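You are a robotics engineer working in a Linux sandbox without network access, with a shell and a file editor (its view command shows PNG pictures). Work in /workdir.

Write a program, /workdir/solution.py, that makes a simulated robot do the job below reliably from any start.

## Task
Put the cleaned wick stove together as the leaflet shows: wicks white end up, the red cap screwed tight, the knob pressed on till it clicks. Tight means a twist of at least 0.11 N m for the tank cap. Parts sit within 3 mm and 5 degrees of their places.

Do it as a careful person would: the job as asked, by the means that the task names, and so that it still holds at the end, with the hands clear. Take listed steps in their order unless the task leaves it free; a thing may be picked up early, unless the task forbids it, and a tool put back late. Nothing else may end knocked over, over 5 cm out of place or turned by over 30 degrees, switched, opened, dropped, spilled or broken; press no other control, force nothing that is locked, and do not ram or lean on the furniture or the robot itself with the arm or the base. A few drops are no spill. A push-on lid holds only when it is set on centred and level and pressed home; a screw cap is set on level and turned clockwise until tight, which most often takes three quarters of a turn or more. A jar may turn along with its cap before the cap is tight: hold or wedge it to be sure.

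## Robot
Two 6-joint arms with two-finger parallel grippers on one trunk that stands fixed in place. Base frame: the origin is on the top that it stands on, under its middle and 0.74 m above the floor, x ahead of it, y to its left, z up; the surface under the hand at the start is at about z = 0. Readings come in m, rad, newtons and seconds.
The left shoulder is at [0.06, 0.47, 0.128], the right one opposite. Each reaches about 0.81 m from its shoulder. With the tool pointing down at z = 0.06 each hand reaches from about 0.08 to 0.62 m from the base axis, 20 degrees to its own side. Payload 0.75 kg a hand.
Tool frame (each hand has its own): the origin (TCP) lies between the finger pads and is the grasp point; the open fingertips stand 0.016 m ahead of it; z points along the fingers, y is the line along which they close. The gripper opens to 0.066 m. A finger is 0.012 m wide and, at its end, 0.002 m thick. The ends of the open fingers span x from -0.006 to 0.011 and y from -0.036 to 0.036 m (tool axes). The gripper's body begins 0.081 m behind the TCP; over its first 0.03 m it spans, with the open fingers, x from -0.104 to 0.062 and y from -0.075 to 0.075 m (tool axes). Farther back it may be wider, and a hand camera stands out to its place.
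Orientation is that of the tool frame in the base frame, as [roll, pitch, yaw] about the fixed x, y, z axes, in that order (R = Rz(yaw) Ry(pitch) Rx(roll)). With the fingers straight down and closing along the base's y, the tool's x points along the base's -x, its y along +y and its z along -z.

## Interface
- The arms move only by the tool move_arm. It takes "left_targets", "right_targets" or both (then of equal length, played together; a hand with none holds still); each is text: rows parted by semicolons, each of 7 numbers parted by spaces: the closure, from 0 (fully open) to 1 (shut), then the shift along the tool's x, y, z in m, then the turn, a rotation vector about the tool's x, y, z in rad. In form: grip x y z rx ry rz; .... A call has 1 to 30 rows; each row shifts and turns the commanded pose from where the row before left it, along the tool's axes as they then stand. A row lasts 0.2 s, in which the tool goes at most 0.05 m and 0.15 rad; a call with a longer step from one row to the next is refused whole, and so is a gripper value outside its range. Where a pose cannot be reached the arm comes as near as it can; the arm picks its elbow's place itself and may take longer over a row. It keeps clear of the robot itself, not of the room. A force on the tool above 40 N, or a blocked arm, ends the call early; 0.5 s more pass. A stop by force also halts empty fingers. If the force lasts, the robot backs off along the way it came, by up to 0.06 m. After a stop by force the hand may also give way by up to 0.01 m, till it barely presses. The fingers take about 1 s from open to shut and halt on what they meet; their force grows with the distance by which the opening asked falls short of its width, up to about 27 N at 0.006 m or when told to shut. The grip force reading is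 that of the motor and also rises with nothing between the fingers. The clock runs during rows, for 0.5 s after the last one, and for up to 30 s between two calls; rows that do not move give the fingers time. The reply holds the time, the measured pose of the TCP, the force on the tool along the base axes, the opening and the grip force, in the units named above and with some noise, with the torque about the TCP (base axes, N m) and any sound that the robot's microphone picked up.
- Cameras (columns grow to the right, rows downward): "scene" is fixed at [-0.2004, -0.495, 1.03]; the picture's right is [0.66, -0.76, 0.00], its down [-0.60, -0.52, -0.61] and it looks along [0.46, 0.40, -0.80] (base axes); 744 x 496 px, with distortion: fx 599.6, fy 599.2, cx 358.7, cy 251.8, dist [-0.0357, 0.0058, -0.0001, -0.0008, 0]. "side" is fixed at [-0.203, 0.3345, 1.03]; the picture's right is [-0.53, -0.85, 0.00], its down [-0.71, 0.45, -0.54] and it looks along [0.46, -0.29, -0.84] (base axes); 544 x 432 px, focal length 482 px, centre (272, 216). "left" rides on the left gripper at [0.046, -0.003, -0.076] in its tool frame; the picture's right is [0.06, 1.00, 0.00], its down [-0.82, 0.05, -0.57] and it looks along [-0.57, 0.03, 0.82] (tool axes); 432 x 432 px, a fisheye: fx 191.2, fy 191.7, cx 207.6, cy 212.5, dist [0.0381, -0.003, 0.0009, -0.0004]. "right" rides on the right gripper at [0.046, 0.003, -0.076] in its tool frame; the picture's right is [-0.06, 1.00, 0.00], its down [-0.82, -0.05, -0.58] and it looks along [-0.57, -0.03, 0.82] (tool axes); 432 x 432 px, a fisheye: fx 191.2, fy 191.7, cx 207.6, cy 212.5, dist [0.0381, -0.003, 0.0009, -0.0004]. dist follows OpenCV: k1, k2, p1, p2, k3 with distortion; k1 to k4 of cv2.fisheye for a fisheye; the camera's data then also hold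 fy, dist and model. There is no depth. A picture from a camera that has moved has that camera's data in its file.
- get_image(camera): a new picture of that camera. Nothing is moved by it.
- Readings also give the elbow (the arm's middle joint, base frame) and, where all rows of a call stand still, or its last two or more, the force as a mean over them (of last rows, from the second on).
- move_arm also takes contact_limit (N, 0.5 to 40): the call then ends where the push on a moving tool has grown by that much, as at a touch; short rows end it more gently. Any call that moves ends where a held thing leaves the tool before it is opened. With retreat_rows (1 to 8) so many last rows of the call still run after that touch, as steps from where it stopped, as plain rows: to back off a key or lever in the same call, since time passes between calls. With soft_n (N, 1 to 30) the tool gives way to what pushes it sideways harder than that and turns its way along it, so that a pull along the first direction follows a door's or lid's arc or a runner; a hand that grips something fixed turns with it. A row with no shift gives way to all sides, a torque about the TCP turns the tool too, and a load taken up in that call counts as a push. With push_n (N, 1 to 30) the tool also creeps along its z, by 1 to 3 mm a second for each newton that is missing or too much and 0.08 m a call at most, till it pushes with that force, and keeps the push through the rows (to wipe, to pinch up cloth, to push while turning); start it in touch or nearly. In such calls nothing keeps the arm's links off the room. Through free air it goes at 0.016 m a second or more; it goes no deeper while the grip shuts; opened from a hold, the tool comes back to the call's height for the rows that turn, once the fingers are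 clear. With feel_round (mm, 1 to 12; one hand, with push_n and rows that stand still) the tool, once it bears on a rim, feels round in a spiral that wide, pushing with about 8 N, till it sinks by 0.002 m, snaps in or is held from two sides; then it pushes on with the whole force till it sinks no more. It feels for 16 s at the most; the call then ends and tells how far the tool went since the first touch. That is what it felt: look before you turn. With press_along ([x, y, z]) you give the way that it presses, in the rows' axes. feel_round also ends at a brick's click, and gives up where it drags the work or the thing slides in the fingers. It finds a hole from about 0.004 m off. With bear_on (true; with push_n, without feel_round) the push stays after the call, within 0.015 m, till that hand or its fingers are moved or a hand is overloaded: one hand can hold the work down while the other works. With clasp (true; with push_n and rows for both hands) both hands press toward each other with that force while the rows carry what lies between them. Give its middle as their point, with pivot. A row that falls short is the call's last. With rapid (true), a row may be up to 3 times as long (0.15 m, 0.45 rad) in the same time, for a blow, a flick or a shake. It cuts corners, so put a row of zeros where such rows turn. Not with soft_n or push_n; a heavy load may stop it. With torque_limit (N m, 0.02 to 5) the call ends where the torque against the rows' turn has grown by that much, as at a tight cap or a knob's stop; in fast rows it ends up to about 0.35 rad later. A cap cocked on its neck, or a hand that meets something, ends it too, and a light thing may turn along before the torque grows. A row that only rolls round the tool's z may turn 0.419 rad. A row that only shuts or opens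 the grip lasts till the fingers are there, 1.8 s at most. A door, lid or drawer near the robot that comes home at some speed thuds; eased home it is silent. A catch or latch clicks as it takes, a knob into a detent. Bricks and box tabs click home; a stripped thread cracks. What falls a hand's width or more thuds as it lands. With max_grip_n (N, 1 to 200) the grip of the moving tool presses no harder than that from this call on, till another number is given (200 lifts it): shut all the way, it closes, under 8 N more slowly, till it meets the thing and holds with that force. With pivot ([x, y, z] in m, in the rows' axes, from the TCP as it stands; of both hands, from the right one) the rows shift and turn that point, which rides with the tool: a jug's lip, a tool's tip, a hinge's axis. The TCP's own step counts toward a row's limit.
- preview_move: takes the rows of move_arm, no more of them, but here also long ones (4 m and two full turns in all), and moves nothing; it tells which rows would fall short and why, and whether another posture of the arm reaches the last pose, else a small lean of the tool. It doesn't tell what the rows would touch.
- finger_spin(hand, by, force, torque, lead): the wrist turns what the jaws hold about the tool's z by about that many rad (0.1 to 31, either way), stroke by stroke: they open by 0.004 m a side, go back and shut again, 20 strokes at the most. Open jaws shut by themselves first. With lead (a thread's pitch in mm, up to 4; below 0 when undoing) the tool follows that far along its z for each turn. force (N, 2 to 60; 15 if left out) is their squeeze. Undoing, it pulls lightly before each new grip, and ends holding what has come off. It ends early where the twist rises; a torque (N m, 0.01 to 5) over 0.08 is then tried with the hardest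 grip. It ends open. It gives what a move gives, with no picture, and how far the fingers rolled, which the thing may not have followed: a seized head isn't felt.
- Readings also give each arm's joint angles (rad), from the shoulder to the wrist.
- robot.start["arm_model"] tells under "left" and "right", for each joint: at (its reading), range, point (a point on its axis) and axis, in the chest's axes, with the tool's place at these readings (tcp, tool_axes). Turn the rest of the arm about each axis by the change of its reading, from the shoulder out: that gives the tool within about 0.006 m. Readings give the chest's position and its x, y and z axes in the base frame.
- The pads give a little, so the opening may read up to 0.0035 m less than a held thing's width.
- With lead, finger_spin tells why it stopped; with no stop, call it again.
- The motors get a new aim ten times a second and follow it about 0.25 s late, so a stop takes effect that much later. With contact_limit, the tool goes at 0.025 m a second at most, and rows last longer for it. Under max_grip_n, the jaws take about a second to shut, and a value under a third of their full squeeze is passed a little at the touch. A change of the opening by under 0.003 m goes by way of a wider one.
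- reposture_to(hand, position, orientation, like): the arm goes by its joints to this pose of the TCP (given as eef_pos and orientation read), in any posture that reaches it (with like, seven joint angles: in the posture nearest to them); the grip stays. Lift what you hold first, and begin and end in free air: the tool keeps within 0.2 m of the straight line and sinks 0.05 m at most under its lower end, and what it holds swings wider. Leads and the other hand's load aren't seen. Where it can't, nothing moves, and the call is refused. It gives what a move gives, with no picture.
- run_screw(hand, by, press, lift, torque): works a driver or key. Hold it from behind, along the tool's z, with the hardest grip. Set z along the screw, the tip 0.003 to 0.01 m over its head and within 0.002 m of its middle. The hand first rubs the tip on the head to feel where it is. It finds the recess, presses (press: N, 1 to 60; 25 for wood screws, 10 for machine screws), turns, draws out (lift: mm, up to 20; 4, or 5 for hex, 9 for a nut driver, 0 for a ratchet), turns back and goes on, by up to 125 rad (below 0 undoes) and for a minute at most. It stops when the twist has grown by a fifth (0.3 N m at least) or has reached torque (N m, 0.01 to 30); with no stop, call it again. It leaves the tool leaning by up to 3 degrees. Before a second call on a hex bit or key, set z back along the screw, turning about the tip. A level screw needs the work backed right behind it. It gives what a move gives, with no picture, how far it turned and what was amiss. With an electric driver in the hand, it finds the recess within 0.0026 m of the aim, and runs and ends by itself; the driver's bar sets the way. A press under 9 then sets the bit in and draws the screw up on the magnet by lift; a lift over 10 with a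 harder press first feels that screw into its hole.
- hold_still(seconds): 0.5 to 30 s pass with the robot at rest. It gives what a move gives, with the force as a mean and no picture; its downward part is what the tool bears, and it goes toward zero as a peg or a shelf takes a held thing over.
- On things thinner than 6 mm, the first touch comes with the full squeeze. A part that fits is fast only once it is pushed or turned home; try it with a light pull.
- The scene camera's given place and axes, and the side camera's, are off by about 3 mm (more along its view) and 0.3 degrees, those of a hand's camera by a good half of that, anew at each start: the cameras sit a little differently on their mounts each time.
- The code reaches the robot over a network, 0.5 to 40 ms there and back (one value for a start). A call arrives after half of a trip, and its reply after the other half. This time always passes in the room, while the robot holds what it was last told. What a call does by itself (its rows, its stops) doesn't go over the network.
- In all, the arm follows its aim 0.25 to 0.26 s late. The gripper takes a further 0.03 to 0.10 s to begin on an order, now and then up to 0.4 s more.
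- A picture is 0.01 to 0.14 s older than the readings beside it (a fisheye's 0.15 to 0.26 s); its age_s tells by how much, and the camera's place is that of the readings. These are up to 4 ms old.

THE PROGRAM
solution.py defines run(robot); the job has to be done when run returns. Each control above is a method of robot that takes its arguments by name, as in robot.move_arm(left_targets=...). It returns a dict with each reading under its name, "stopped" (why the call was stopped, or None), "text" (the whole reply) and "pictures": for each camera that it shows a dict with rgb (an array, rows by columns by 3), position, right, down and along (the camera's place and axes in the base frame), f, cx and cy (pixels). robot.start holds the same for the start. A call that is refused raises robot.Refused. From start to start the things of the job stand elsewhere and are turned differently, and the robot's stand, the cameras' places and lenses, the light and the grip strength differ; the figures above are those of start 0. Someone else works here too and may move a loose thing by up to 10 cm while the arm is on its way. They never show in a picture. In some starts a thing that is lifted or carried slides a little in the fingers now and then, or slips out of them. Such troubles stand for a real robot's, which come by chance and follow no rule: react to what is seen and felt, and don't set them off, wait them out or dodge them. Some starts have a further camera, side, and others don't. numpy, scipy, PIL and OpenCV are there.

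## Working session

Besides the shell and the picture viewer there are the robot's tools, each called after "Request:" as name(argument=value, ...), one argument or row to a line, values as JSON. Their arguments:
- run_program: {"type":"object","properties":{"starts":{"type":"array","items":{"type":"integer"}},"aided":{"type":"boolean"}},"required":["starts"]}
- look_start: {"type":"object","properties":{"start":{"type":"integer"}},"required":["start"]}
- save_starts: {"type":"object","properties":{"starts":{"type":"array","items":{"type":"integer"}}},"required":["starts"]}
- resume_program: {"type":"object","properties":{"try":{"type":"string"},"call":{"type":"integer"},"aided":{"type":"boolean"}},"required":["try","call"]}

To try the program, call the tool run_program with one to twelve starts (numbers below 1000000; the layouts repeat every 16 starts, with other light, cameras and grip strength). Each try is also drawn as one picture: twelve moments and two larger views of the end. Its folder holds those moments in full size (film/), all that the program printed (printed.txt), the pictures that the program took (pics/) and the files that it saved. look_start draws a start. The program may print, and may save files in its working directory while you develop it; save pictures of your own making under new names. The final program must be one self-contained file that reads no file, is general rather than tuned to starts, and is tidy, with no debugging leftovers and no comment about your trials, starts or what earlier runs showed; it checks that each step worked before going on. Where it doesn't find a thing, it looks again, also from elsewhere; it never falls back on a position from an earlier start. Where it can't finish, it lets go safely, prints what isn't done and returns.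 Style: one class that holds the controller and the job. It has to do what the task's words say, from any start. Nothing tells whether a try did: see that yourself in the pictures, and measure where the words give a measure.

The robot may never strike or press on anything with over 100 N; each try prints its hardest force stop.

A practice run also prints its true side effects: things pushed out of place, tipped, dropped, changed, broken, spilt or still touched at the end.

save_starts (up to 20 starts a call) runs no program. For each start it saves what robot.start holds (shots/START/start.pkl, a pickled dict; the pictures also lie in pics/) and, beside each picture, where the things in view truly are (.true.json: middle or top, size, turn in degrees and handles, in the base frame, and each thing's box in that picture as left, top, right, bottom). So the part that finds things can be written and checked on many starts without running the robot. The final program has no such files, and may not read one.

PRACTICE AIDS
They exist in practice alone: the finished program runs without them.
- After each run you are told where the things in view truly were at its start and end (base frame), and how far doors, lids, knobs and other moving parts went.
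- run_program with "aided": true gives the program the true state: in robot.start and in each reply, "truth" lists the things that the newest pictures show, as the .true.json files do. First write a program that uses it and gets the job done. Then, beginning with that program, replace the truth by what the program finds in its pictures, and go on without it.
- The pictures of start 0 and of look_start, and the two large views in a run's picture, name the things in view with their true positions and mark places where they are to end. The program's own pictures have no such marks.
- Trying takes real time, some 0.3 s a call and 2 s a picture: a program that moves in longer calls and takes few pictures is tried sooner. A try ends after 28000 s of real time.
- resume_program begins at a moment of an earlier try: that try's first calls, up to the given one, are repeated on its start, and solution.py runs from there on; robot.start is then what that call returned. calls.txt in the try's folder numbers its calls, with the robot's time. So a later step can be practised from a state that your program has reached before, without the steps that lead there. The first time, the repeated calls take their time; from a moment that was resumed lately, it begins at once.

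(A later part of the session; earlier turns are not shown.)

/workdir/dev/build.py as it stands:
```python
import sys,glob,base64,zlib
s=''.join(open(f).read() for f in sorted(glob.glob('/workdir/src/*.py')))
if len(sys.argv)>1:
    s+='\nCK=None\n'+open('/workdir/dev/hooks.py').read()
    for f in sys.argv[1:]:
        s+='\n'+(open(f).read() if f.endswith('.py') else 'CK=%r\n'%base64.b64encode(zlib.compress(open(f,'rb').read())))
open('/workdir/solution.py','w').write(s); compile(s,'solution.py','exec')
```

Request:
run_program(
  starts=[4001,4002,4004,4005,4006,4008,4009,4011,4012,4013,4014,4015],
  aided=true,
)

```text
start 4001: the program ran to its end; ended at 1124 s after 935 calls; force stops 0; side effects: none; picture: runs/028_start4001/film.png
truly, at the start (base frame, m): fuel strainer middle [0.222, 0.455, 0.009], turned 112.0 degrees; burner ring middle [0.236, -0.471, 0.024], turned -88.0 degrees; stove wick middle [0.263, 0.367, 0.038], turned -90.0 degrees; stove wick middle [0.263, 0.332, 0.038], turned -90.0 degrees; stove wick middle [0.263, 0.297, 0.038], turned -90.0 degrees; stove wick middle [0.263, 0.262, 0.038], turned -90.0 degrees; stove wick middle [0.263, 0.227, 0.038], turned -90.0 degrees; stove wick middle [0.263, 0.192, 0.038], turned -90.0 degrees; stove wick middle [0.263, 0.157, 0.038], turned -90.0 degrees; stove wick middle [0.263, 0.122, 0.038], turned -90.0 degrees; inner sleeve middle [0.134, -0.161, 0.035], turned 99.0 degrees; middle sleeve middle [0.424, -0.488, 0.047], turned -88.0 degrees; outer sleeve middle [0.408, -0.332, 0.054], turned -88.0 degrees; flame spreader middle [0.188, -0.308, 0.018], turned -88.0 degrees; pot stand middle [0.413, 0.245, 0.02], turned -90.0 degrees; tank cap middle [0.222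, 0.247, 0.013], turned -18.0 degrees
truly, at the end (base frame, m): fuel strainer middle [0.238, -0.114, 0.073], turned -89.0 degrees; burner ring middle [0.335, -0.075, 0.128], turned -45.0 degrees; stove wick middle [0.315, -0.032, 0.114], turned -179.0 degrees; stove wick middle [0.29, -0.058, 0.114], turned -89.0 degrees; stove wick middle [0.353, -0.031, 0.114], turned -89.0 degrees; stove wick middle [0.291, -0.095, 0.114], turned -72.0 degrees; stove wick middle [0.379, -0.057, 0.114], turned -74.0 degrees; stove wick middle [0.316, -0.12, 0.114], turned -74.0 degrees; stove wick middle [0.379, -0.094, 0.114], turned -60.0 degrees; stove wick middle [0.353, -0.12, 0.114], turned -59.0 degrees; inner sleeve middle [0.336, -0.075, 0.147], turned 85.0 degrees; middle sleeve middle [0.335, -0.074, 0.155], turned -58.0 degrees; outer sleeve middle [0.336, -0.075, 0.162], turned -40.0 degrees; flame spreader middle [0.335, -0.075, 0.188], turned -72.0 degrees; pot stand middle [0.33, -0.085, 0.216], turned 151.0 degrees; tank cap middle [0.238, -0.114, 0.08], turned -78.0 degrees
The stove is put together.

start 4002: the program ran to its end; ended at 1078 s after 927 calls; force stops 0; side effects: none; picture: runs/028_start4002/film.png
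truly, at the start (base frame, m): fuel strainer middle [0.226, 0.37, 0.013], turned -164.0 degrees; burner ring middle [0.239, -0.475, 0.024], turned -87.0 degrees; stove wick middle [0.263, 0.367, 0.038], turned -90.0 degrees; stove wick middle [0.263, 0.332, 0.038], turned -90.0 degrees; stove wick middle [0.263, 0.297, 0.038], turned -90.0 degrees; stove wick middle [0.263, 0.262, 0.038], turned -90.0 degrees; stove wick middle [0.263, 0.227, 0.038], turned -90.0 degrees; stove wick middle [0.263, 0.192, 0.038], turned -90.0 degrees; stove wick middle [0.263, 0.157, 0.038], turned -90.0 degrees; stove wick middle [0.263, 0.122, 0.038], turned -90.0 degrees; inner sleeve middle [0.278, -0.309, 0.039], turned -87.0 degrees; middle sleeve middle [0.427, -0.487, 0.047], turned -87.0 degrees; outer sleeve middle [0.408, -0.332, 0.054], turned -87.0 degrees; flame spreader middle [0.12, -0.149, 0.014], turned 70.0 degrees; pot stand middle [0.413, 0.245, 0.02], turned -90.0 degrees; tank cap middle [0.21, 0.245, 0.013], turned -90.0 degrees
truly, at the end (base frame, m): fuel strainer middle [0.238, -0.115, 0.073], turned 76.0 degrees; burner ring middle [0.335, -0.076, 0.128], turned -45.0 degrees; stove wick middle [0.315, -0.033, 0.114], turned -178.0 degrees; stove wick middle [0.289, -0.058, 0.114], turned -93.0 degrees; stove wick middle [0.352, -0.032, 0.114], turned -89.0 degrees; stove wick middle [0.291, -0.096, 0.114], turned -70.0 degrees; stove wick middle [0.379, -0.058, 0.114], turned -75.0 degrees; stove wick middle [0.317, -0.12, 0.114], turned -60.0 degrees; stove wick middle [0.379, -0.094, 0.114], turned -59.0 degrees; stove wick middle [0.354, -0.12, 0.114], turned -59.0 degrees; inner sleeve middle [0.335, -0.076, 0.147], turned -56.0 degrees; middle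 sleeve middle [0.335, -0.075, 0.155], turned -71.0 degrees; outer sleeve middle [0.335, -0.076, 0.162], turned -40.0 degrees; flame spreader middle [0.336, -0.076, 0.188], turned 54.0 degrees; pot stand middle [0.345, -0.075, 0.216], turned -89.0 degrees; tank cap middle [0.238, -0.115, 0.08], turned -149.0 degrees
The stove is put together.

start 4004: the program ran to its end; ended at 1115 s after 943 calls; force stops 0; side effects: none; picture: runs/028_start4004/film.png
truly, at the start (base frame, m): fuel strainer middle [0.305, 0.418, 0.009], turned -130.0 degrees; burner ring middle [0.251, -0.485, 0.024], turned -94.0 degrees; stove wick middle [0.263, 0.367, 0.038], turned -90.0 degrees; stove wick middle [0.263, 0.332, 0.038], turned -90.0 degrees; stove wick middle [0.263, 0.297, 0.038], turned -90.0 degrees; stove wick middle [0.263, 0.262, 0.038], turned -90.0 degrees; stove wick middle [0.263, 0.227, 0.038], turned -90.0 degrees; stove wick middle [0.263, 0.192, 0.038], turned -90.0 degrees; stove wick middle [0.263, 0.157, 0.038], turned -90.0 degrees; stove wick middle [0.263, 0.122, 0.038], turned -90.0 degrees; inner sleeve middle [0.122, -0.088, 0.035], turned -165.0 degrees; middle sleeve middle [0.436, -0.521, 0.047], turned -94.0 degrees; outer sleeve middle [0.436, -0.364, 0.054], turned -94.0 degrees; flame spreader middle [0.219, -0.319, 0.018], turned -94.0 degrees; pot stand middle [0.413, 0.245, 0.02], turned -90.0 degrees; tank cap middle [0.21, 0.245, 0.013], turned -90.0 degrees
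truly, at the end (base frame, m): fuel strainer middle [0.238, -0.115, 0.073], turned -133.0 degrees; burner ring middle [0.336, -0.075, 0.128], turned -44.0 degrees; stove wick middle [0.316, -0.032, 0.114], turned 179.0 degrees; stove wick middle [0.29, -0.058, 0.114], turned -90.0 degrees; stove wick middle [0.352, -0.031, 0.114], turned -91.0 degrees; stove wick middle [0.29, -0.095, 0.114], turned -74.0 degrees; stove wick middle [0.379, -0.058, 0.114], turned -74.0 degrees; stove wick middle [0.317, -0.121, 0.114], turned -59.0 degrees; stove wick middle [0.379, -0.094, 0.114], turned -58.0 degrees; stove wick middle [0.353, -0.121, 0.114], turned -90.0 degrees; inner sleeve middle [0.336, -0.075, 0.147], turned -178.0 degrees; middle sleeve middle [0.335, -0.075, 0.155], turned -63.0 degrees; outer sleeve middle [0.336, -0.076, 0.162], turned -50.0 degrees; flame spreader middle [0.336, -0.075, 0.188], turned -79.0 degrees; pot stand middle [0.345, -0.077, 0.216], turned -89.0 degrees; tank cap middle [0.238, -0.115, 0.08], turned -164.0 degrees
The stove is put together.

start 4005: the program ran to its end; ended at 1068 s after 937 calls; force stops 0; side effects: none; picture: runs/028_start4005/film.png
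truly, at the start (base frame, m): fuel strainer middle [0.31, 0.454, 0.009], turned -127.0 degrees; burner ring middle [0.271, -0.459, 0.024], turned -90.0 degrees; stove wick middle [0.263, 0.367, 0.038], turned -90.0 degrees; stove wick middle [0.263, 0.332, 0.038], turned -90.0 degrees; stove wick middle [0.263, 0.297, 0.038], turned -90.0 degrees; stove wick middle [0.263, 0.262, 0.038], turned -90.0 degrees; stove wick middle [0.263, 0.227, 0.038], turned -90.0 degrees; stove wick middle [0.263, 0.192, 0.038], turned -90.0 degrees; stove wick middle [0.263, 0.157, 0.038], turned -90.0 degrees; stove wick middle [0.263, 0.122, 0.038], turned -90.0 degrees; inner sleeve middle [0.135, -0.03, 0.035], turned 135.0 degrees; middle sleeve middle [0.458, -0.481, 0.047], turned -90.0 degrees; outer sleeve middle [0.447, -0.325, 0.054], turned -90.0 degrees; flame spreader middle [0.128, -0.208, 0.014], turned 163.0 degrees; pot stand middle [0.413, 0.245, 0.02], turned -90.0 degrees; tank cap middle [0.21, 0.245, 0.013], turned -90.0 degrees
truly, at the end (base frame, m): burner ring middle [0.336, -0.076, 0.128], turned -45.0 degrees; stove wick middle [0.29, -0.059, 0.114], turned -90.0 degrees; stove wick middle [0.352, -0.031, 0.114], turned -90.0 degrees; stove wick middle [0.29, -0.096, 0.114], turned -74.0 degrees; stove wick middle [0.379, -0.057, 0.114], turned -73.0 degrees; stove wick middle [0.317, -0.121, 0.114], turned -59.0 degrees; stove wick middle [0.379, -0.094, 0.114], turned -59.0 degrees; stove wick middle [0.354, -0.12, 0.114], turned -59.0 degrees; inner sleeve middle [0.336, -0.075, 0.147], turned 122.0 degrees; middle sleeve middle [0.336, -0.076, 0.155], turned -60.0 degrees; outer sleeve middle [0.336, -0.076, 0.162], turned -44.0 degrees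; flame spreader middle [0.336, -0.074, 0.188], turned 148.0 degrees; pot stand middle [0.345, -0.076, 0.216], turned -89.0 degrees; tank cap middle [0.238, -0.115, 0.08], turned -149.0 degrees; wick knob middle [0.237, -0.04, 0.091], turned -180.0 degrees; burner tray middle [0.355, -0.395, 0.007], turned -90.0 degrees
The stove is put together.

start 4006: the program ran to its end; ended at 1144 s after 939 calls; force stops 0; side effects: none; picture: runs/028_start4006/film.png
truly, at the start (base frame, m): fuel strainer middle [0.304, 0.458, 0.009], turned -61.0 degrees; burner ring middle [0.223, -0.452, 0.024], turned -95.0 degrees; stove wick middle [0.233, 0.355, 0.038], turned -84.0 degrees; stove wick middle [0.236, 0.321, 0.038], turned -84.0 degrees; stove wick middle [0.239, 0.286, 0.038], turned -84.0 degrees; stove wick middle [0.243, 0.251, 0.038], turned -84.0 degrees; stove wick middle [0.246, 0.216, 0.038], turned -84.0 degrees; stove wick middle [0.25, 0.181, 0.038], turned -84.0 degrees; stove wick middle [0.253, 0.146, 0.038], turned -84.0 degrees; stove wick middle [0.256, 0.112, 0.038], turned -84.0 degrees; inner sleeve middle [0.12, -0.081, 0.035], turned 119.0 degrees; middle sleeve middle [0.408, -0.49, 0.047], turned -95.0 degrees; outer sleeve middle [0.409, -0.333, 0.054], turned -95.0 degrees; flame spreader middle [0.192, -0.285, 0.018], turned -95.0 degrees; pot stand middle [0.394, 0.248, 0.02], turned -84.0 degrees; tank cap middle [0.192, 0.228, 0.013], turned -84.0 degrees
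truly, at the end (base frame, m): fuel strainer middle [0.238, -0.113, 0.073], turned -150.0 degrees; burner ring middle [0.335, -0.075, 0.128], turned -44.0 degrees; stove wick middle [0.316, -0.031, 0.114], turned -169.0 degrees; stove wick middle [0.29, -0.058, 0.114], turned -80.0 degrees; stove wick middle [0.352, -0.031, 0.114], turned -82.0 degrees; stove wick middle [0.29, -0.094, 0.114], turned -80.0 degrees; stove wick middle [0.379, -0.057, 0.114], turned -83.0 degrees; stove wick middle [0.317, -0.12, 0.114], turned -85.0 degrees; stove wick middle [0.379, -0.094, 0.114], turned -73.0 degrees; stove wick middle [0.353, -0.12, 0.114], turned -50.0 degrees; inner sleeve middle [0.336, -0.074, 0.147], turned 104.0 degrees; middle sleeve middle [0.335, -0.075, 0.155], turned -64.0 degrees; outer sleeve middle [0.335, -0.075, 0.162], turned -50.0 degrees; flame spreader middle [0.336, -0.074, 0.188], turned -94.0 degrees; pot stand middle [0.329, -0.083, 0.216], turned 150.0 degrees; tank cap middle [0.238, -0.113, 0.08], turned -159.0 degrees
Trying again: the inner is not where it was.
The stove is put together.

start 4008: the program ran to its end; ended at 1109 s after 941 calls; force stops 0; side effects: none; picture: runs/028_start4008/film.png
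truly, at the start (base frame, m): fuel strainer middle [0.28, 0.467, 0.009], turned -74.0 degrees; burner ring middle [0.229, -0.433, 0.024], turned 84.0 degrees; stove wick middle [0.263, 0.367, 0.038], turned -90.0 degrees; stove wick middle [0.263, 0.332, 0.038], turned -90.0 degrees; stove wick middle [0.263, 0.297, 0.038], turned -90.0 degrees; stove wick middle [0.263, 0.262, 0.038], turned -90.0 degrees; stove wick middle [0.263, 0.227, 0.038], turned -90.0 degrees; stove wick middle [0.263, 0.192, 0.038], turned -90.0 degrees; stove wick middle [0.263, 0.157, 0.038], turned -90.0 degrees; stove wick middle [0.263, 0.122, 0.038], turned -90.0 degrees; inner sleeve middle [0.291, -0.296, 0.039], turned -95.0 degrees; middle sleeve middle [0.414, -0.493, 0.047], turned -95.0 degrees; outer sleeve middle [0.417, -0.337, 0.054], turned -95.0 degrees; flame spreader middle [0.2, -0.289, 0.018], turned -95.0 degrees; pot stand middle [0.413, 0.245, 0.02], turned -90.0 degrees; tank cap middle [0.21, 0.245, 0.013], turned -90.0 degrees
truly, at the end (base frame, m): fuel strainer middle [0.238, -0.114, 0.073], turned -164.0 degrees; burner ring middle [0.336, -0.075, 0.128], turned 135.0 degrees; stove wick middle [0.316, -0.032, 0.114], turned -179.0 degrees; stove wick middle [0.29, -0.057, 0.114], turned -91.0 degrees; stove wick middle [0.352, -0.032, 0.114], turned -89.0 degrees; stove wick middle [0.29, -0.094, 0.114], turned -75.0 degrees; stove wick middle [0.379, -0.057, 0.114], turned -74.0 degrees; inner sleeve middle [0.336, -0.076, 0.147], turned -65.0 degrees; middle sleeve middle [0.336, -0.075, 0.155], turned -65.0 degrees; outer sleeve middle [0.335, -0.076, 0.162], turned -50.0 degrees; flame spreader middle [0.336, -0.075, 0.188], turned -80.0 degrees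; pot stand middle [0.33, -0.085, 0.216], turned 151.0 degrees; tank cap middle [0.238, -0.114, 0.08], turned -180.0 degrees; wick knob middle [0.237, -0.04, 0.091], turned -44.0 degrees; burner tray middle [0.319, -0.399, 0.007], turned -95.0 degrees; wick tray middle [0.355, 0.245, 0.014], turned -90.0 degrees
Trying again: the knob is not where it was.
The stove is put together.

start 4009: the program ran to its end; ended at 1125 s after 943 calls; force stops 0; side effects: none; picture: runs/028_start4009/film.png
truly, at the start (base frame, m): fuel strainer middle [0.303, 0.46, 0.009], turned 31.0 degrees; burner ring middle [0.267, -0.49, 0.024], turned -89.0 degrees; stove wick middle [0.244, 0.361, 0.038], turned -90.0 degrees; stove wick middle [0.244, 0.326, 0.038], turned -90.0 degrees; stove wick middle [0.244, 0.291, 0.038], turned -90.0 degrees; stove wick middle [0.243, 0.256, 0.038], turned -90.0 degrees; stove wick middle [0.243, 0.221, 0.038], turned -90.0 degrees; stove wick middle [0.243, 0.186, 0.038], turned -90.0 degrees; stove wick middle [0.243, 0.151, 0.038], turned -90.0 degrees; stove wick middle [0.243, 0.116, 0.038], turned -90.0 degrees; inner sleeve middle [0.136, 0.017, 0.035], turned -81.0 degrees; middle sleeve middle [0.455, -0.508, 0.047], turned -89.0 degrees; outer sleeve middle [0.44, -0.352, 0.054], turned -89.0 degrees; flame spreader middle [0.219, -0.328, 0.018], turned -89.0 degrees; pot stand middle [0.393, 0.238, 0.02], turned -90.0 degrees; tank cap middle [0.19, 0.239, 0.013], turned -90.0 degrees
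truly, at the end (base frame, m): fuel strainer middle [0.238, -0.116, 0.073], turned -44.0 degrees; burner ring middle [0.336, -0.076, 0.128], turned -44.0 degrees; stove wick middle [0.316, -0.033, 0.114], turned -164.0 degrees; stove wick middle [0.29, -0.059, 0.114], turned -89.0 degrees; stove wick middle [0.352, -0.032, 0.114], turned -89.0 degrees; stove wick middle [0.291, -0.096, 0.114], turned -74.0 degrees; stove wick middle [0.379, -0.058, 0.114], turned -74.0 degrees; stove wick middle [0.317, -0.121, 0.114], turned -59.0 degrees; stove wick middle [0.379, -0.094, 0.114], turned -60.0 degrees; stove wick middle [0.354, -0.121, 0.114], turned -59.0 degrees; inner sleeve middle [0.335, -0.076, 0.147], turned -91.0 degrees; middle sleeve middle [0.335, -0.077, 0.155], turned -57.0 degrees; outer sleeve middle [0.335, -0.077, 0.162], turned -42.0 degrees; flame spreader middle [0.336, -0.075, 0.188], turned -72.0 degrees; pot stand middle [0.345, -0.077, 0.216], turned -89.0 degrees; tank cap middle [0.238, -0.116, 0.08], turned -164.0 degrees
The stove is put together.

start 4011: the program ran to its end; ended at 1081 s after 945 calls; force stops 0; side effects: none; picture: runs/028_start4011/film.png
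truly, at the start (base frame, m): fuel strainer middle [0.041, 0.086, 0.009], turned 150.0 degrees; burner ring middle [0.267, -0.454, 0.024], turned -91.0 degrees; stove wick middle [0.263, 0.367, 0.038], turned -90.0 degrees; stove wick middle [0.263, 0.332, 0.038], turned -90.0 degrees; stove wick middle [0.263, 0.297, 0.038], turned -90.0 degrees; stove wick middle [0.263, 0.262, 0.038], turned -90.0 degrees; stove wick middle [0.263, 0.227, 0.038], turned -90.0 degrees; stove wick middle [0.263, 0.192, 0.038], turned -90.0 degrees; stove wick middle [0.263, 0.157, 0.038], turned -90.0 degrees; stove wick middle [0.263, 0.122, 0.038], turned -90.0 degrees; inner sleeve middle [0.043, -0.144, 0.035], turned 168.0 degrees; middle sleeve middle [0.454, -0.478, 0.047], turned -91.0 degrees; outer sleeve middle [0.445, -0.322, 0.054], turned -91.0 degrees; flame spreader middle [0.266, -0.294, 0.018], turned -72.0 degrees; pot stand middle [0.413, 0.245, 0.02], turned -90.0 degrees; tank cap middle [0.21, 0.245, 0.013], turned -90.0 degrees
truly, at the end (base frame, m): fuel strainer middle [0.238, -0.114, 0.073], turned 136.0 degrees; burner ring middle [0.336, -0.075, 0.128], turned -44.0 degrees; stove wick middle [0.316, -0.032, 0.114], turned -179.0 degrees; stove wick middle [0.291, -0.095, 0.114], turned -75.0 degrees; stove wick middle [0.379, -0.058, 0.114], turned -74.0 degrees; stove wick middle [0.316, -0.12, 0.114], turned -74.0 degrees; stove wick middle [0.379, -0.093, 0.114], turned -57.0 degrees; stove wick middle [0.353, -0.12, 0.114], turned -59.0 degrees; inner sleeve middle [0.335, -0.076, 0.147], turned 139.0 degrees; middle sleeve middle [0.336, -0.076, 0.155], turned -29.0 degrees; outer sleeve middle [0.336, -0.075, 0.162], turned -44.0 degrees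; flame spreader middle [0.335, -0.076, 0.188], turned -56.0 degrees; pot stand middle [0.33, -0.086, 0.216], turned 151.0 degrees; tank cap middle [0.238, -0.114, 0.08], turned -164.0 degrees; wick knob middle [0.237, -0.04, 0.091], turned -164.0 degrees; burner tray middle [0.352, -0.391, 0.007], turned -91.0 degrees
The stove is put together.

start 4012: the program ran to its end; ended at 1181 s after 1002 calls; force stops 0; side effects: none; picture: runs/028_start4012/film.png
truly, at the start (base frame, m): fuel strainer middle [0.025, 0.319, 0.009], turned 90.0 degrees; burner ring middle [0.242, -0.5, 0.024], turned -89.0 degrees; stove wick middle [0.263, 0.367, 0.038], turned -90.0 degrees; stove wick middle [0.263, 0.332, 0.038], turned -90.0 degrees; stove wick middle [0.263, 0.297, 0.038], turned -90.0 degrees; stove wick middle [0.263, 0.262, 0.038], turned -90.0 degrees; stove wick middle [0.263, 0.227, 0.038], turned -90.0 degrees; stove wick middle [0.263, 0.192, 0.038], turned -90.0 degrees; stove wick middle [0.263, 0.157, 0.038], turned -90.0 degrees; stove wick middle [0.263, 0.122, 0.038], turned -90.0 degrees; inner sleeve middle [0.287, -0.335, 0.039], turned -89.0 degrees; middle sleeve middle [0.429, -0.519, 0.047], turned -89.0 degrees; outer sleeve middle [0.415, -0.363, 0.054], turned -89.0 degrees; flame spreader middle [0.195, -0.337, 0.018], turned -89.0 degrees; pot stand middle [0.413, 0.245, 0.02], turned -90.0 degrees; tank cap middle [0.21, 0.245, 0.013], turned -90.0 degrees
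truly, at the end (base frame, m): fuel strainer middle [0.238, -0.116, 0.073], turned -15.0 degrees; burner ring middle [0.335, -0.075, 0.128], turned -44.0 degrees; stove wick middle [0.352, -0.032, 0.114], turned -92.0 degrees; stove wick middle [0.29, -0.095, 0.114], turned -91.0 degrees; stove wick middle [0.379, -0.058, 0.114], turned -74.0 degrees; stove wick middle [0.317, -0.121, 0.114], turned -61.0 degrees; stove wick middle [0.38, -0.094, 0.114], turned -74.0 degrees; stove wick middle [0.353, -0.121, 0.114], turned -61.0 degrees; inner sleeve middle [0.335, -0.075, 0.147], turned -58.0 degrees; middle sleeve middle [0.336, -0.075, 0.155], turned -58.0 degrees; outer sleeve middle [0.336, -0.076, 0.162], turned -43.0 degrees; flame spreader middle [0.336, -0.074, 0.188], turned -73.0 degrees; pot stand middle [0.344, -0.075, 0.216], turned -89.0 degrees; tank cap middle [0.238, -0.115, 0.08], turned -179.0 degrees; wick knob middle [0.237, -0.041, 0.091], turned 168.0 degrees; burner tray middle [0.324, -0.434, 0.007], turned -89.0 degrees
Trying again: the stand slipped out of the fingers.
The stove is put together.

start 4013: the program ran to its end; ended at 1082 s after 935 calls; force stops 0; side effects: none; picture: runs/028_start4013/film.png
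truly, at the start (base frame, m): fuel strainer middle [0.133, 0.321, 0.009], turned -49.0 degrees; burner ring middle [0.24, -0.48, 0.024], turned -85.0 degrees; stove wick middle [0.263, 0.367, 0.038], turned -90.0 degrees; stove wick middle [0.263, 0.332, 0.038], turned -90.0 degrees; stove wick middle [0.263, 0.297, 0.038], turned -90.0 degrees; stove wick middle [0.263, 0.262, 0.038], turned -90.0 degrees; stove wick middle [0.263, 0.227, 0.038], turned -90.0 degrees; stove wick middle [0.263, 0.192, 0.038], turned -90.0 degrees; stove wick middle [0.263, 0.157, 0.038], turned -90.0 degrees; stove wick middle [0.263, 0.122, 0.038], turned -90.0 degrees; inner sleeve middle [0.124, -0.118, 0.035], turned 86.0 degrees; middle sleeve middle [0.429, -0.487, 0.047], turned -85.0 degrees; outer sleeve middle [0.405, -0.332, 0.054], turned -85.0 degrees; flame spreader middle [0.25, -0.326, 0.018], turned 143.0 degrees; pot stand middle [0.413, 0.245, 0.02], turned -90.0 degrees; tank cap middle [0.21, 0.245, 0.013], turned -90.0 degrees
truly, at the end (base frame, m): fuel strainer middle [0.238, -0.117, 0.073], turned -178.0 degrees; burner ring middle [0.335, -0.076, 0.128], turned -44.0 degrees; stove wick middle [0.289, -0.06, 0.114], turned -90.0 degrees; stove wick middle [0.352, -0.032, 0.114], turned -89.0 degrees; stove wick middle [0.291, -0.096, 0.114], turned -74.0 degrees; stove wick middle [0.379, -0.058, 0.114], turned -73.0 degrees; stove wick middle [0.317, -0.122, 0.114], turned -74.0 degrees; stove wick middle [0.38, -0.094, 0.114], turned -59.0 degrees; stove wick middle [0.354, -0.122, 0.114], turned -58.0 degrees; inner sleeve middle [0.335, -0.076, 0.147], turned 73.0 degrees; middle sleeve middle [0.335, -0.077, 0.155], turned -68.0 degrees;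 outer sleeve middle [0.336, -0.076, 0.162], turned -39.0 degrees; flame spreader middle [0.335, -0.075, 0.188], turned 175.0 degrees; pot stand middle [0.344, -0.077, 0.216], turned -88.0 degrees; tank cap middle [0.238, -0.117, 0.08], turned -179.0 degrees; wick knob middle [0.237, -0.042, 0.091], turned -163.0 degrees
The stove is put together.

start 4014: the program ran to its end; ended at 1119 s after 938 calls; force stops 0; side effects: none; picture: runs/028_start4014/film.png
truly, at the start (base frame, m): fuel strainer middle [0.204, 0.449, 0.009], turned -26.0 degrees; burner ring middle [0.271, -0.459, 0.024], turned -90.0 degrees; stove wick middle [0.263, 0.367, 0.038], turned -90.0 degrees; stove wick middle [0.263, 0.332, 0.038], turned -90.0 degrees; stove wick middle [0.263, 0.297, 0.038], turned -90.0 degrees; stove wick middle [0.263, 0.262, 0.038], turned -90.0 degrees; stove wick middle [0.263, 0.227, 0.038], turned -90.0 degrees; stove wick middle [0.263, 0.192, 0.038], turned -90.0 degrees; stove wick middle [0.263, 0.157, 0.038], turned -90.0 degrees; stove wick middle [0.263, 0.122, 0.038], turned -90.0 degrees; inner sleeve middle [0.251, -0.32, 0.039], turned 96.0 degrees; middle sleeve middle [0.458, -0.481, 0.047], turned -90.0 degrees; outer sleeve middle [0.447, -0.325, 0.054], turned -90.0 degrees; flame spreader middle [0.093, -0.196, 0.014], turned 153.0 degrees; pot stand middle [0.413, 0.245, 0.02], turned -90.0 degrees; tank cap middle [0.21, 0.245, 0.013], turned -90.0 degrees
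truly, at the end (base frame, m): fuel strainer middle [0.238, -0.115, 0.073], turned 136.0 degrees; burner ring middle [0.336, -0.076, 0.128], turned -45.0 degrees; stove wick middle [0.316, -0.032, 0.114], turned 179.0 degrees; stove wick middle [0.291, -0.058, 0.114], turned -135.0 degrees; stove wick middle [0.352, -0.031, 0.114], turned -91.0 degrees; stove wick middle [0.291, -0.095, 0.114], turned -74.0 degrees; stove wick middle [0.379, -0.057, 0.114], turned -74.0 degrees; stove wick middle [0.317, -0.121, 0.114], turned -61.0 degrees; stove wick middle [0.379, -0.094, 0.114], turned -75.0 degrees; stove wick middle [0.354, -0.12, 0.114], turned -60.0 degrees; inner sleeve middle [0.336, -0.076, 0.147], turned 127.0 degrees; middle sleeve middle [0.335, -0.075, 0.155], turned -61.0 degrees; outer sleeve middle [0.335, -0.076, 0.162], turned -45.0 degrees; flame spreader middle [0.335, -0.075, 0.188], turned 138.0 degrees; pot stand middle [0.344, -0.076, 0.216], turned -89.0 degrees; tank cap middle [0.238, -0.114, 0.08], turned -165.0 degrees
The stove is put together.

start 4015: the program ran to its end; ended at 1120 s after 923 calls; force stops 0; side effects: none; picture: runs/028_start4015/film.png
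truly, at the start (base frame, m): fuel strainer middle [0.081, 0.117, 0.009], turned 179.0 degrees; burner ring middle [0.271, -0.459, 0.024], turned -90.0 degrees; stove wick middle [0.263, 0.367, 0.038], turned -90.0 degrees; stove wick middle [0.263, 0.332, 0.038], turned -90.0 degrees; stove wick middle [0.263, 0.297, 0.038], turned -90.0 degrees; stove wick middle [0.263, 0.262, 0.038], turned -90.0 degrees; stove wick middle [0.263, 0.227, 0.038], turned -90.0 degrees; stove wick middle [0.263, 0.192, 0.038], turned -90.0 degrees; stove wick middle [0.263, 0.157, 0.038], turned -90.0 degrees; stove wick middle [0.263, 0.122, 0.038], turned -90.0 degrees; inner sleeve middle [0.319, -0.295, 0.039], turned -90.0 degrees; middle sleeve middle [0.458, -0.481, 0.047], turned -90.0 degrees; outer sleeve middle [0.447, -0.325, 0.054], turned -90.0 degrees; flame spreader middle [0.078, -0.243, 0.014], turned -156.0 degrees; pot stand middle [0.413, 0.245, 0.02], turned -90.0 degrees; tank cap middle [0.21, 0.245, 0.013], turned -90.0 degrees
truly, at the end (base frame, m): burner ring middle [0.335, -0.076, 0.128], turned -44.0 degrees; stove wick middle [0.315, -0.033, 0.114], turned -178.0 degrees; stove wick middle [0.29, -0.059, 0.114], turned -90.0 degrees; stove wick middle [0.352, -0.032, 0.114], turned -89.0 degrees; stove wick middle [0.291, -0.096, 0.114], turned -74.0 degrees; stove wick middle [0.379, -0.058, 0.114], turned -74.0 degrees; stove wick middle [0.316, -0.121, 0.114], turned -74.0 degrees; inner sleeve middle [0.335, -0.076, 0.147], turned -59.0 degrees; middle sleeve middle [0.335, -0.076, 0.155], turned -59.0 degrees; outer sleeve middle [0.335, -0.075, 0.162], turned -44.0 degrees; flame spreader middle [0.335, -0.075, 0.188], turned 175.0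 degrees; pot stand middle [0.344, -0.076, 0.216], turned -89.0 degrees; tank cap middle [0.238, -0.116, 0.08], turned -164.0 degrees; wick knob middle [0.237, -0.041, 0.091], turned -179.0 degrees; burner tray middle [0.355, -0.395, 0.007], turned -90.0 degrees; wick tray middle [0.353, 0.246, 0.014], turned -90.0 degrees
The stove is put together.
```

```bash
cd /workdir && python3 dev/ev.py 028 600; cp -r src keep/src_028; grep -h TWIST runs/028_*/say.txt | awk '{s=""; for(i=NF-9;i<=NF;i++) s=s" "$i; print NF, s}'
```

```text
028_start4001 st kn ca ri wi wi wi wi wi wi wi wi in sp mi ou st
028_start4002 st [139 slid knob 0,0,2,0,8,-0] kn ca ri wi wi wi wi wi wi wi wi in sp mi ou st
028_start4004 st [130 NOTE again] [149 slid knob -0,1,2,2,8,-0] kn ca ri [386 slid wick -1,-0,-3,-1,8,0] wi wi wi wi wi wi wi wi in sp mi ou st
028_start4005 st kn ca ri wi wi wi wi wi [613 slid wick -0,-0,-1,1,8,0] wi wi wi in sp mi ou st
028_start4006 st kn ca ri wi wi wi wi wi wi wi wi [704 MISHAP the inner is not where it was] in sp mi ou st
028_start4008 st [101 MISHAP the knob is not where it was] kn [195 slid cap 2,0,-0,-0,6,-0] ca ri wi wi wi wi wi wi wi wi in sp mi ou st
028_start4009 st kn ca ri wi wi wi wi wi wi wi wi in sp mi ou st
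028_start4011 st kn ca ri wi wi wi wi wi wi wi wi in sp mi ou st
028_start4012 st kn [189 NOTE again] ca ri wi wi wi wi wi [644 slid wick 0,1,-1,1,7,0] wi wi wi in sp mi ou [938 MISHAP the stand slipped out of the fingers] [939  stopped in row 1 (left hand): the held thing left the tool] st
028_start4013 st kn ca ri wi wi wi wi wi wi [650 slid wick -1,1,-3,0,7,-0] wi wi in sp mi ou st
028_start4014 st kn ca ri wi wi wi wi wi [616 slid wick 0,0,-2,1,8,-1] wi wi wi in sp mi ou st
028_start4015 st kn ca ri wi wi wi wi wi wi wi wi in sp mi ou st
34  0.05 0.04/ 0.05 0.06/ -0.04 -0.27!/ 0.25 0.22 0.46 0.08
36  0.02 0.07/ -0.04 -0.14!/ 0.15 0.21 0.22 0.24 0.45 0.05
37  0.04/ -0.01 -0.13!/ 0.15 0.14 0.23 0.20 0.23 0.36 0.07
37  0.03/ 0.01 -0.12!/ 0.10 0.16 0.22 0.27 0.23 0.53 0.07
33  0.09/ 0.09 0.05/ 0.05 0.05/ -0.02 -0.17!/ 0.25 0.32 0.02
36  0.05 0.03/ 0.01 -0.20!/ 0.15 0.26 0.23 0.25 0.31 0.01
36  -0.02 0.06/ 0.01 -0.15!/ 0.19 0.24 0.20 0.28 0.45 0.08
35  0.05/ 0.01 0.06/ 0.03 -0.14!/ 0.18 0.19 0.23 0.29 0.02
37  0.04/ -0.02 -0.09!/ 0.17 0.20 0.17 0.21 0.20 0.52 0.04
38  0.00 -0.16!/ 0.21 0.26 0.15 0.23 -0.01 -0.22!/ 0.39 0.03
35  0.09/ -0.04 0.05/ -0.02 -0.19!/ 0.16 0.24 0.26 0.39 0.03
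36  -0.02 0.07/ 0.04 -0.21!/ 0.17 0.24 0.25 0.23 0.39 0.07
```

View /workdir/runs/028_start4012/film.png

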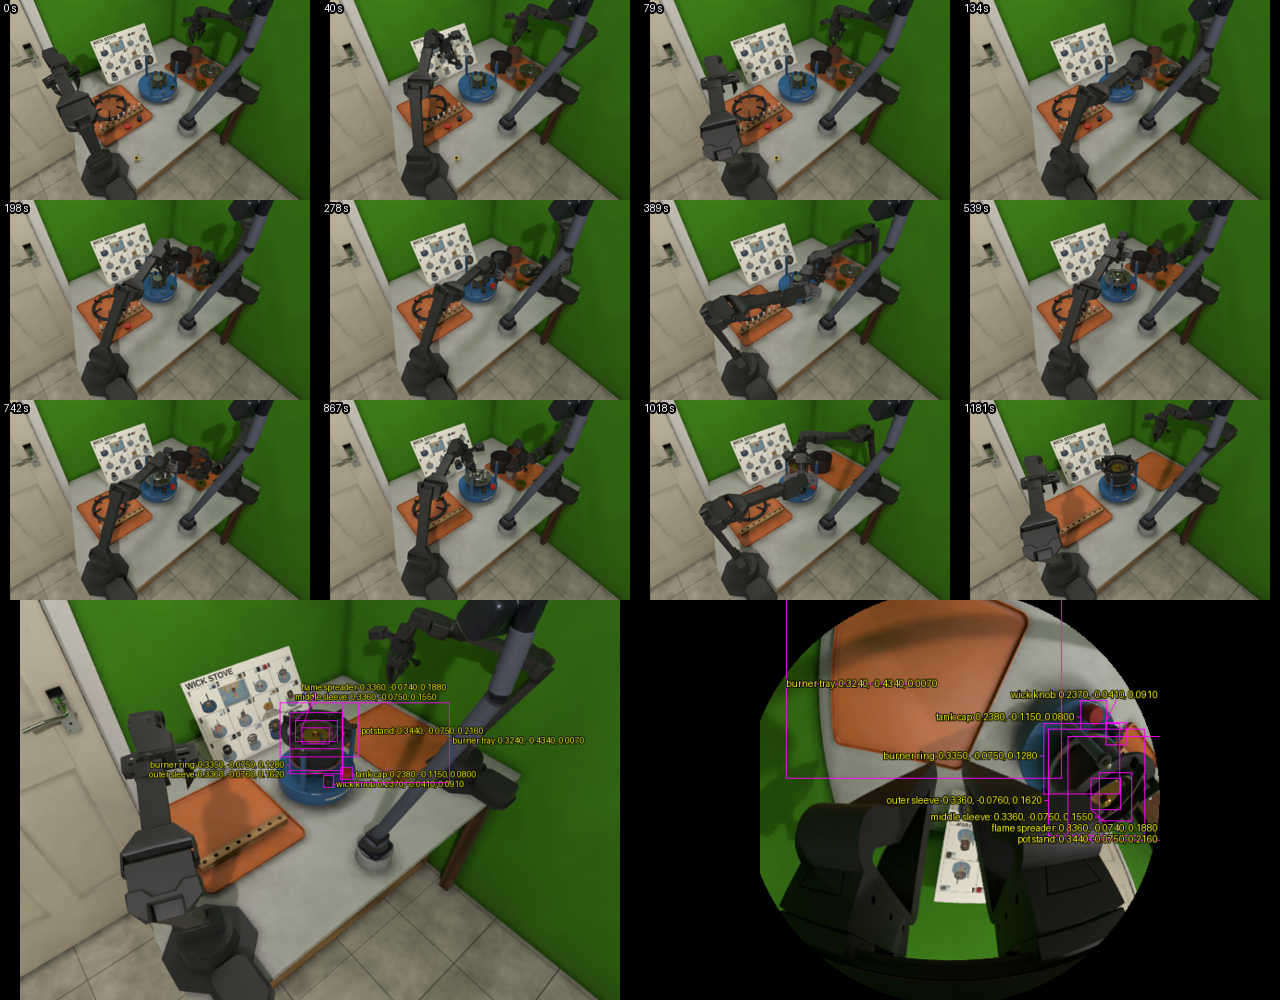

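```bash
cd /workdir && python3 dev/build.py && cp solution.py keep/final_029.py && awk 'length>120' solution.py | wc -l; grep -n "open(\|pickle\|truth\|say(\|TODO" solution.py; grep -n "^class \|print(" solution.py; sed -n 1,30p solution.py
```

```text
0
750:class Mishap(Exception):
754:class StoveAssembler:
1287:        print("The tank is not where it was: looking for it.")
1454:            print(f"Trying again: {mishap}.")
1544:                print(f"Trying again: {mishap}.")
1572:            print("The stove is put together.")
1574:            print(f"Stopped because {mishap}. Not done: {', '.join(left_to_do)}.")
"""Puts the wick stove together as its leaflet shows, guided by the two hand cameras.

The outlines of the tank and the parts are fitted to the pictures. One Kalman filter takes in these fits and
keeps both the poses of the things and the errors of the arms' readings. One hand carries a part while the
other watches its seat from the side, and no step counts as done until the part is seen to sit there.
"""
from contextlib import contextmanager, suppress
from types import SimpleNamespace

import cv2
import numpy as np
from scipy import ndimage
from scipy.spatial.transform import Rotation

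MM, DEG = 1e-3, np.pi / 180
UP = np.array([0.0, 0.0, 1.0])


# ---------------------------------------------------------------- poses

def pose(place=(0, 0, 0), turn=(0, 0, 0)):
    """A 4 x 4 pose from a place and a rotation vector or matrix."""
    result = np.eye(4)
    result[:3, 3] = place
    result[:3, :3] = turn if np.ndim(turn) == 2 else cv2.Rodrigues(np.array(turn, float))[0]
    return result


def spin(axis, angle):
    """The rotation matrix about the x (0), y (1) or z (2) axis."""
```

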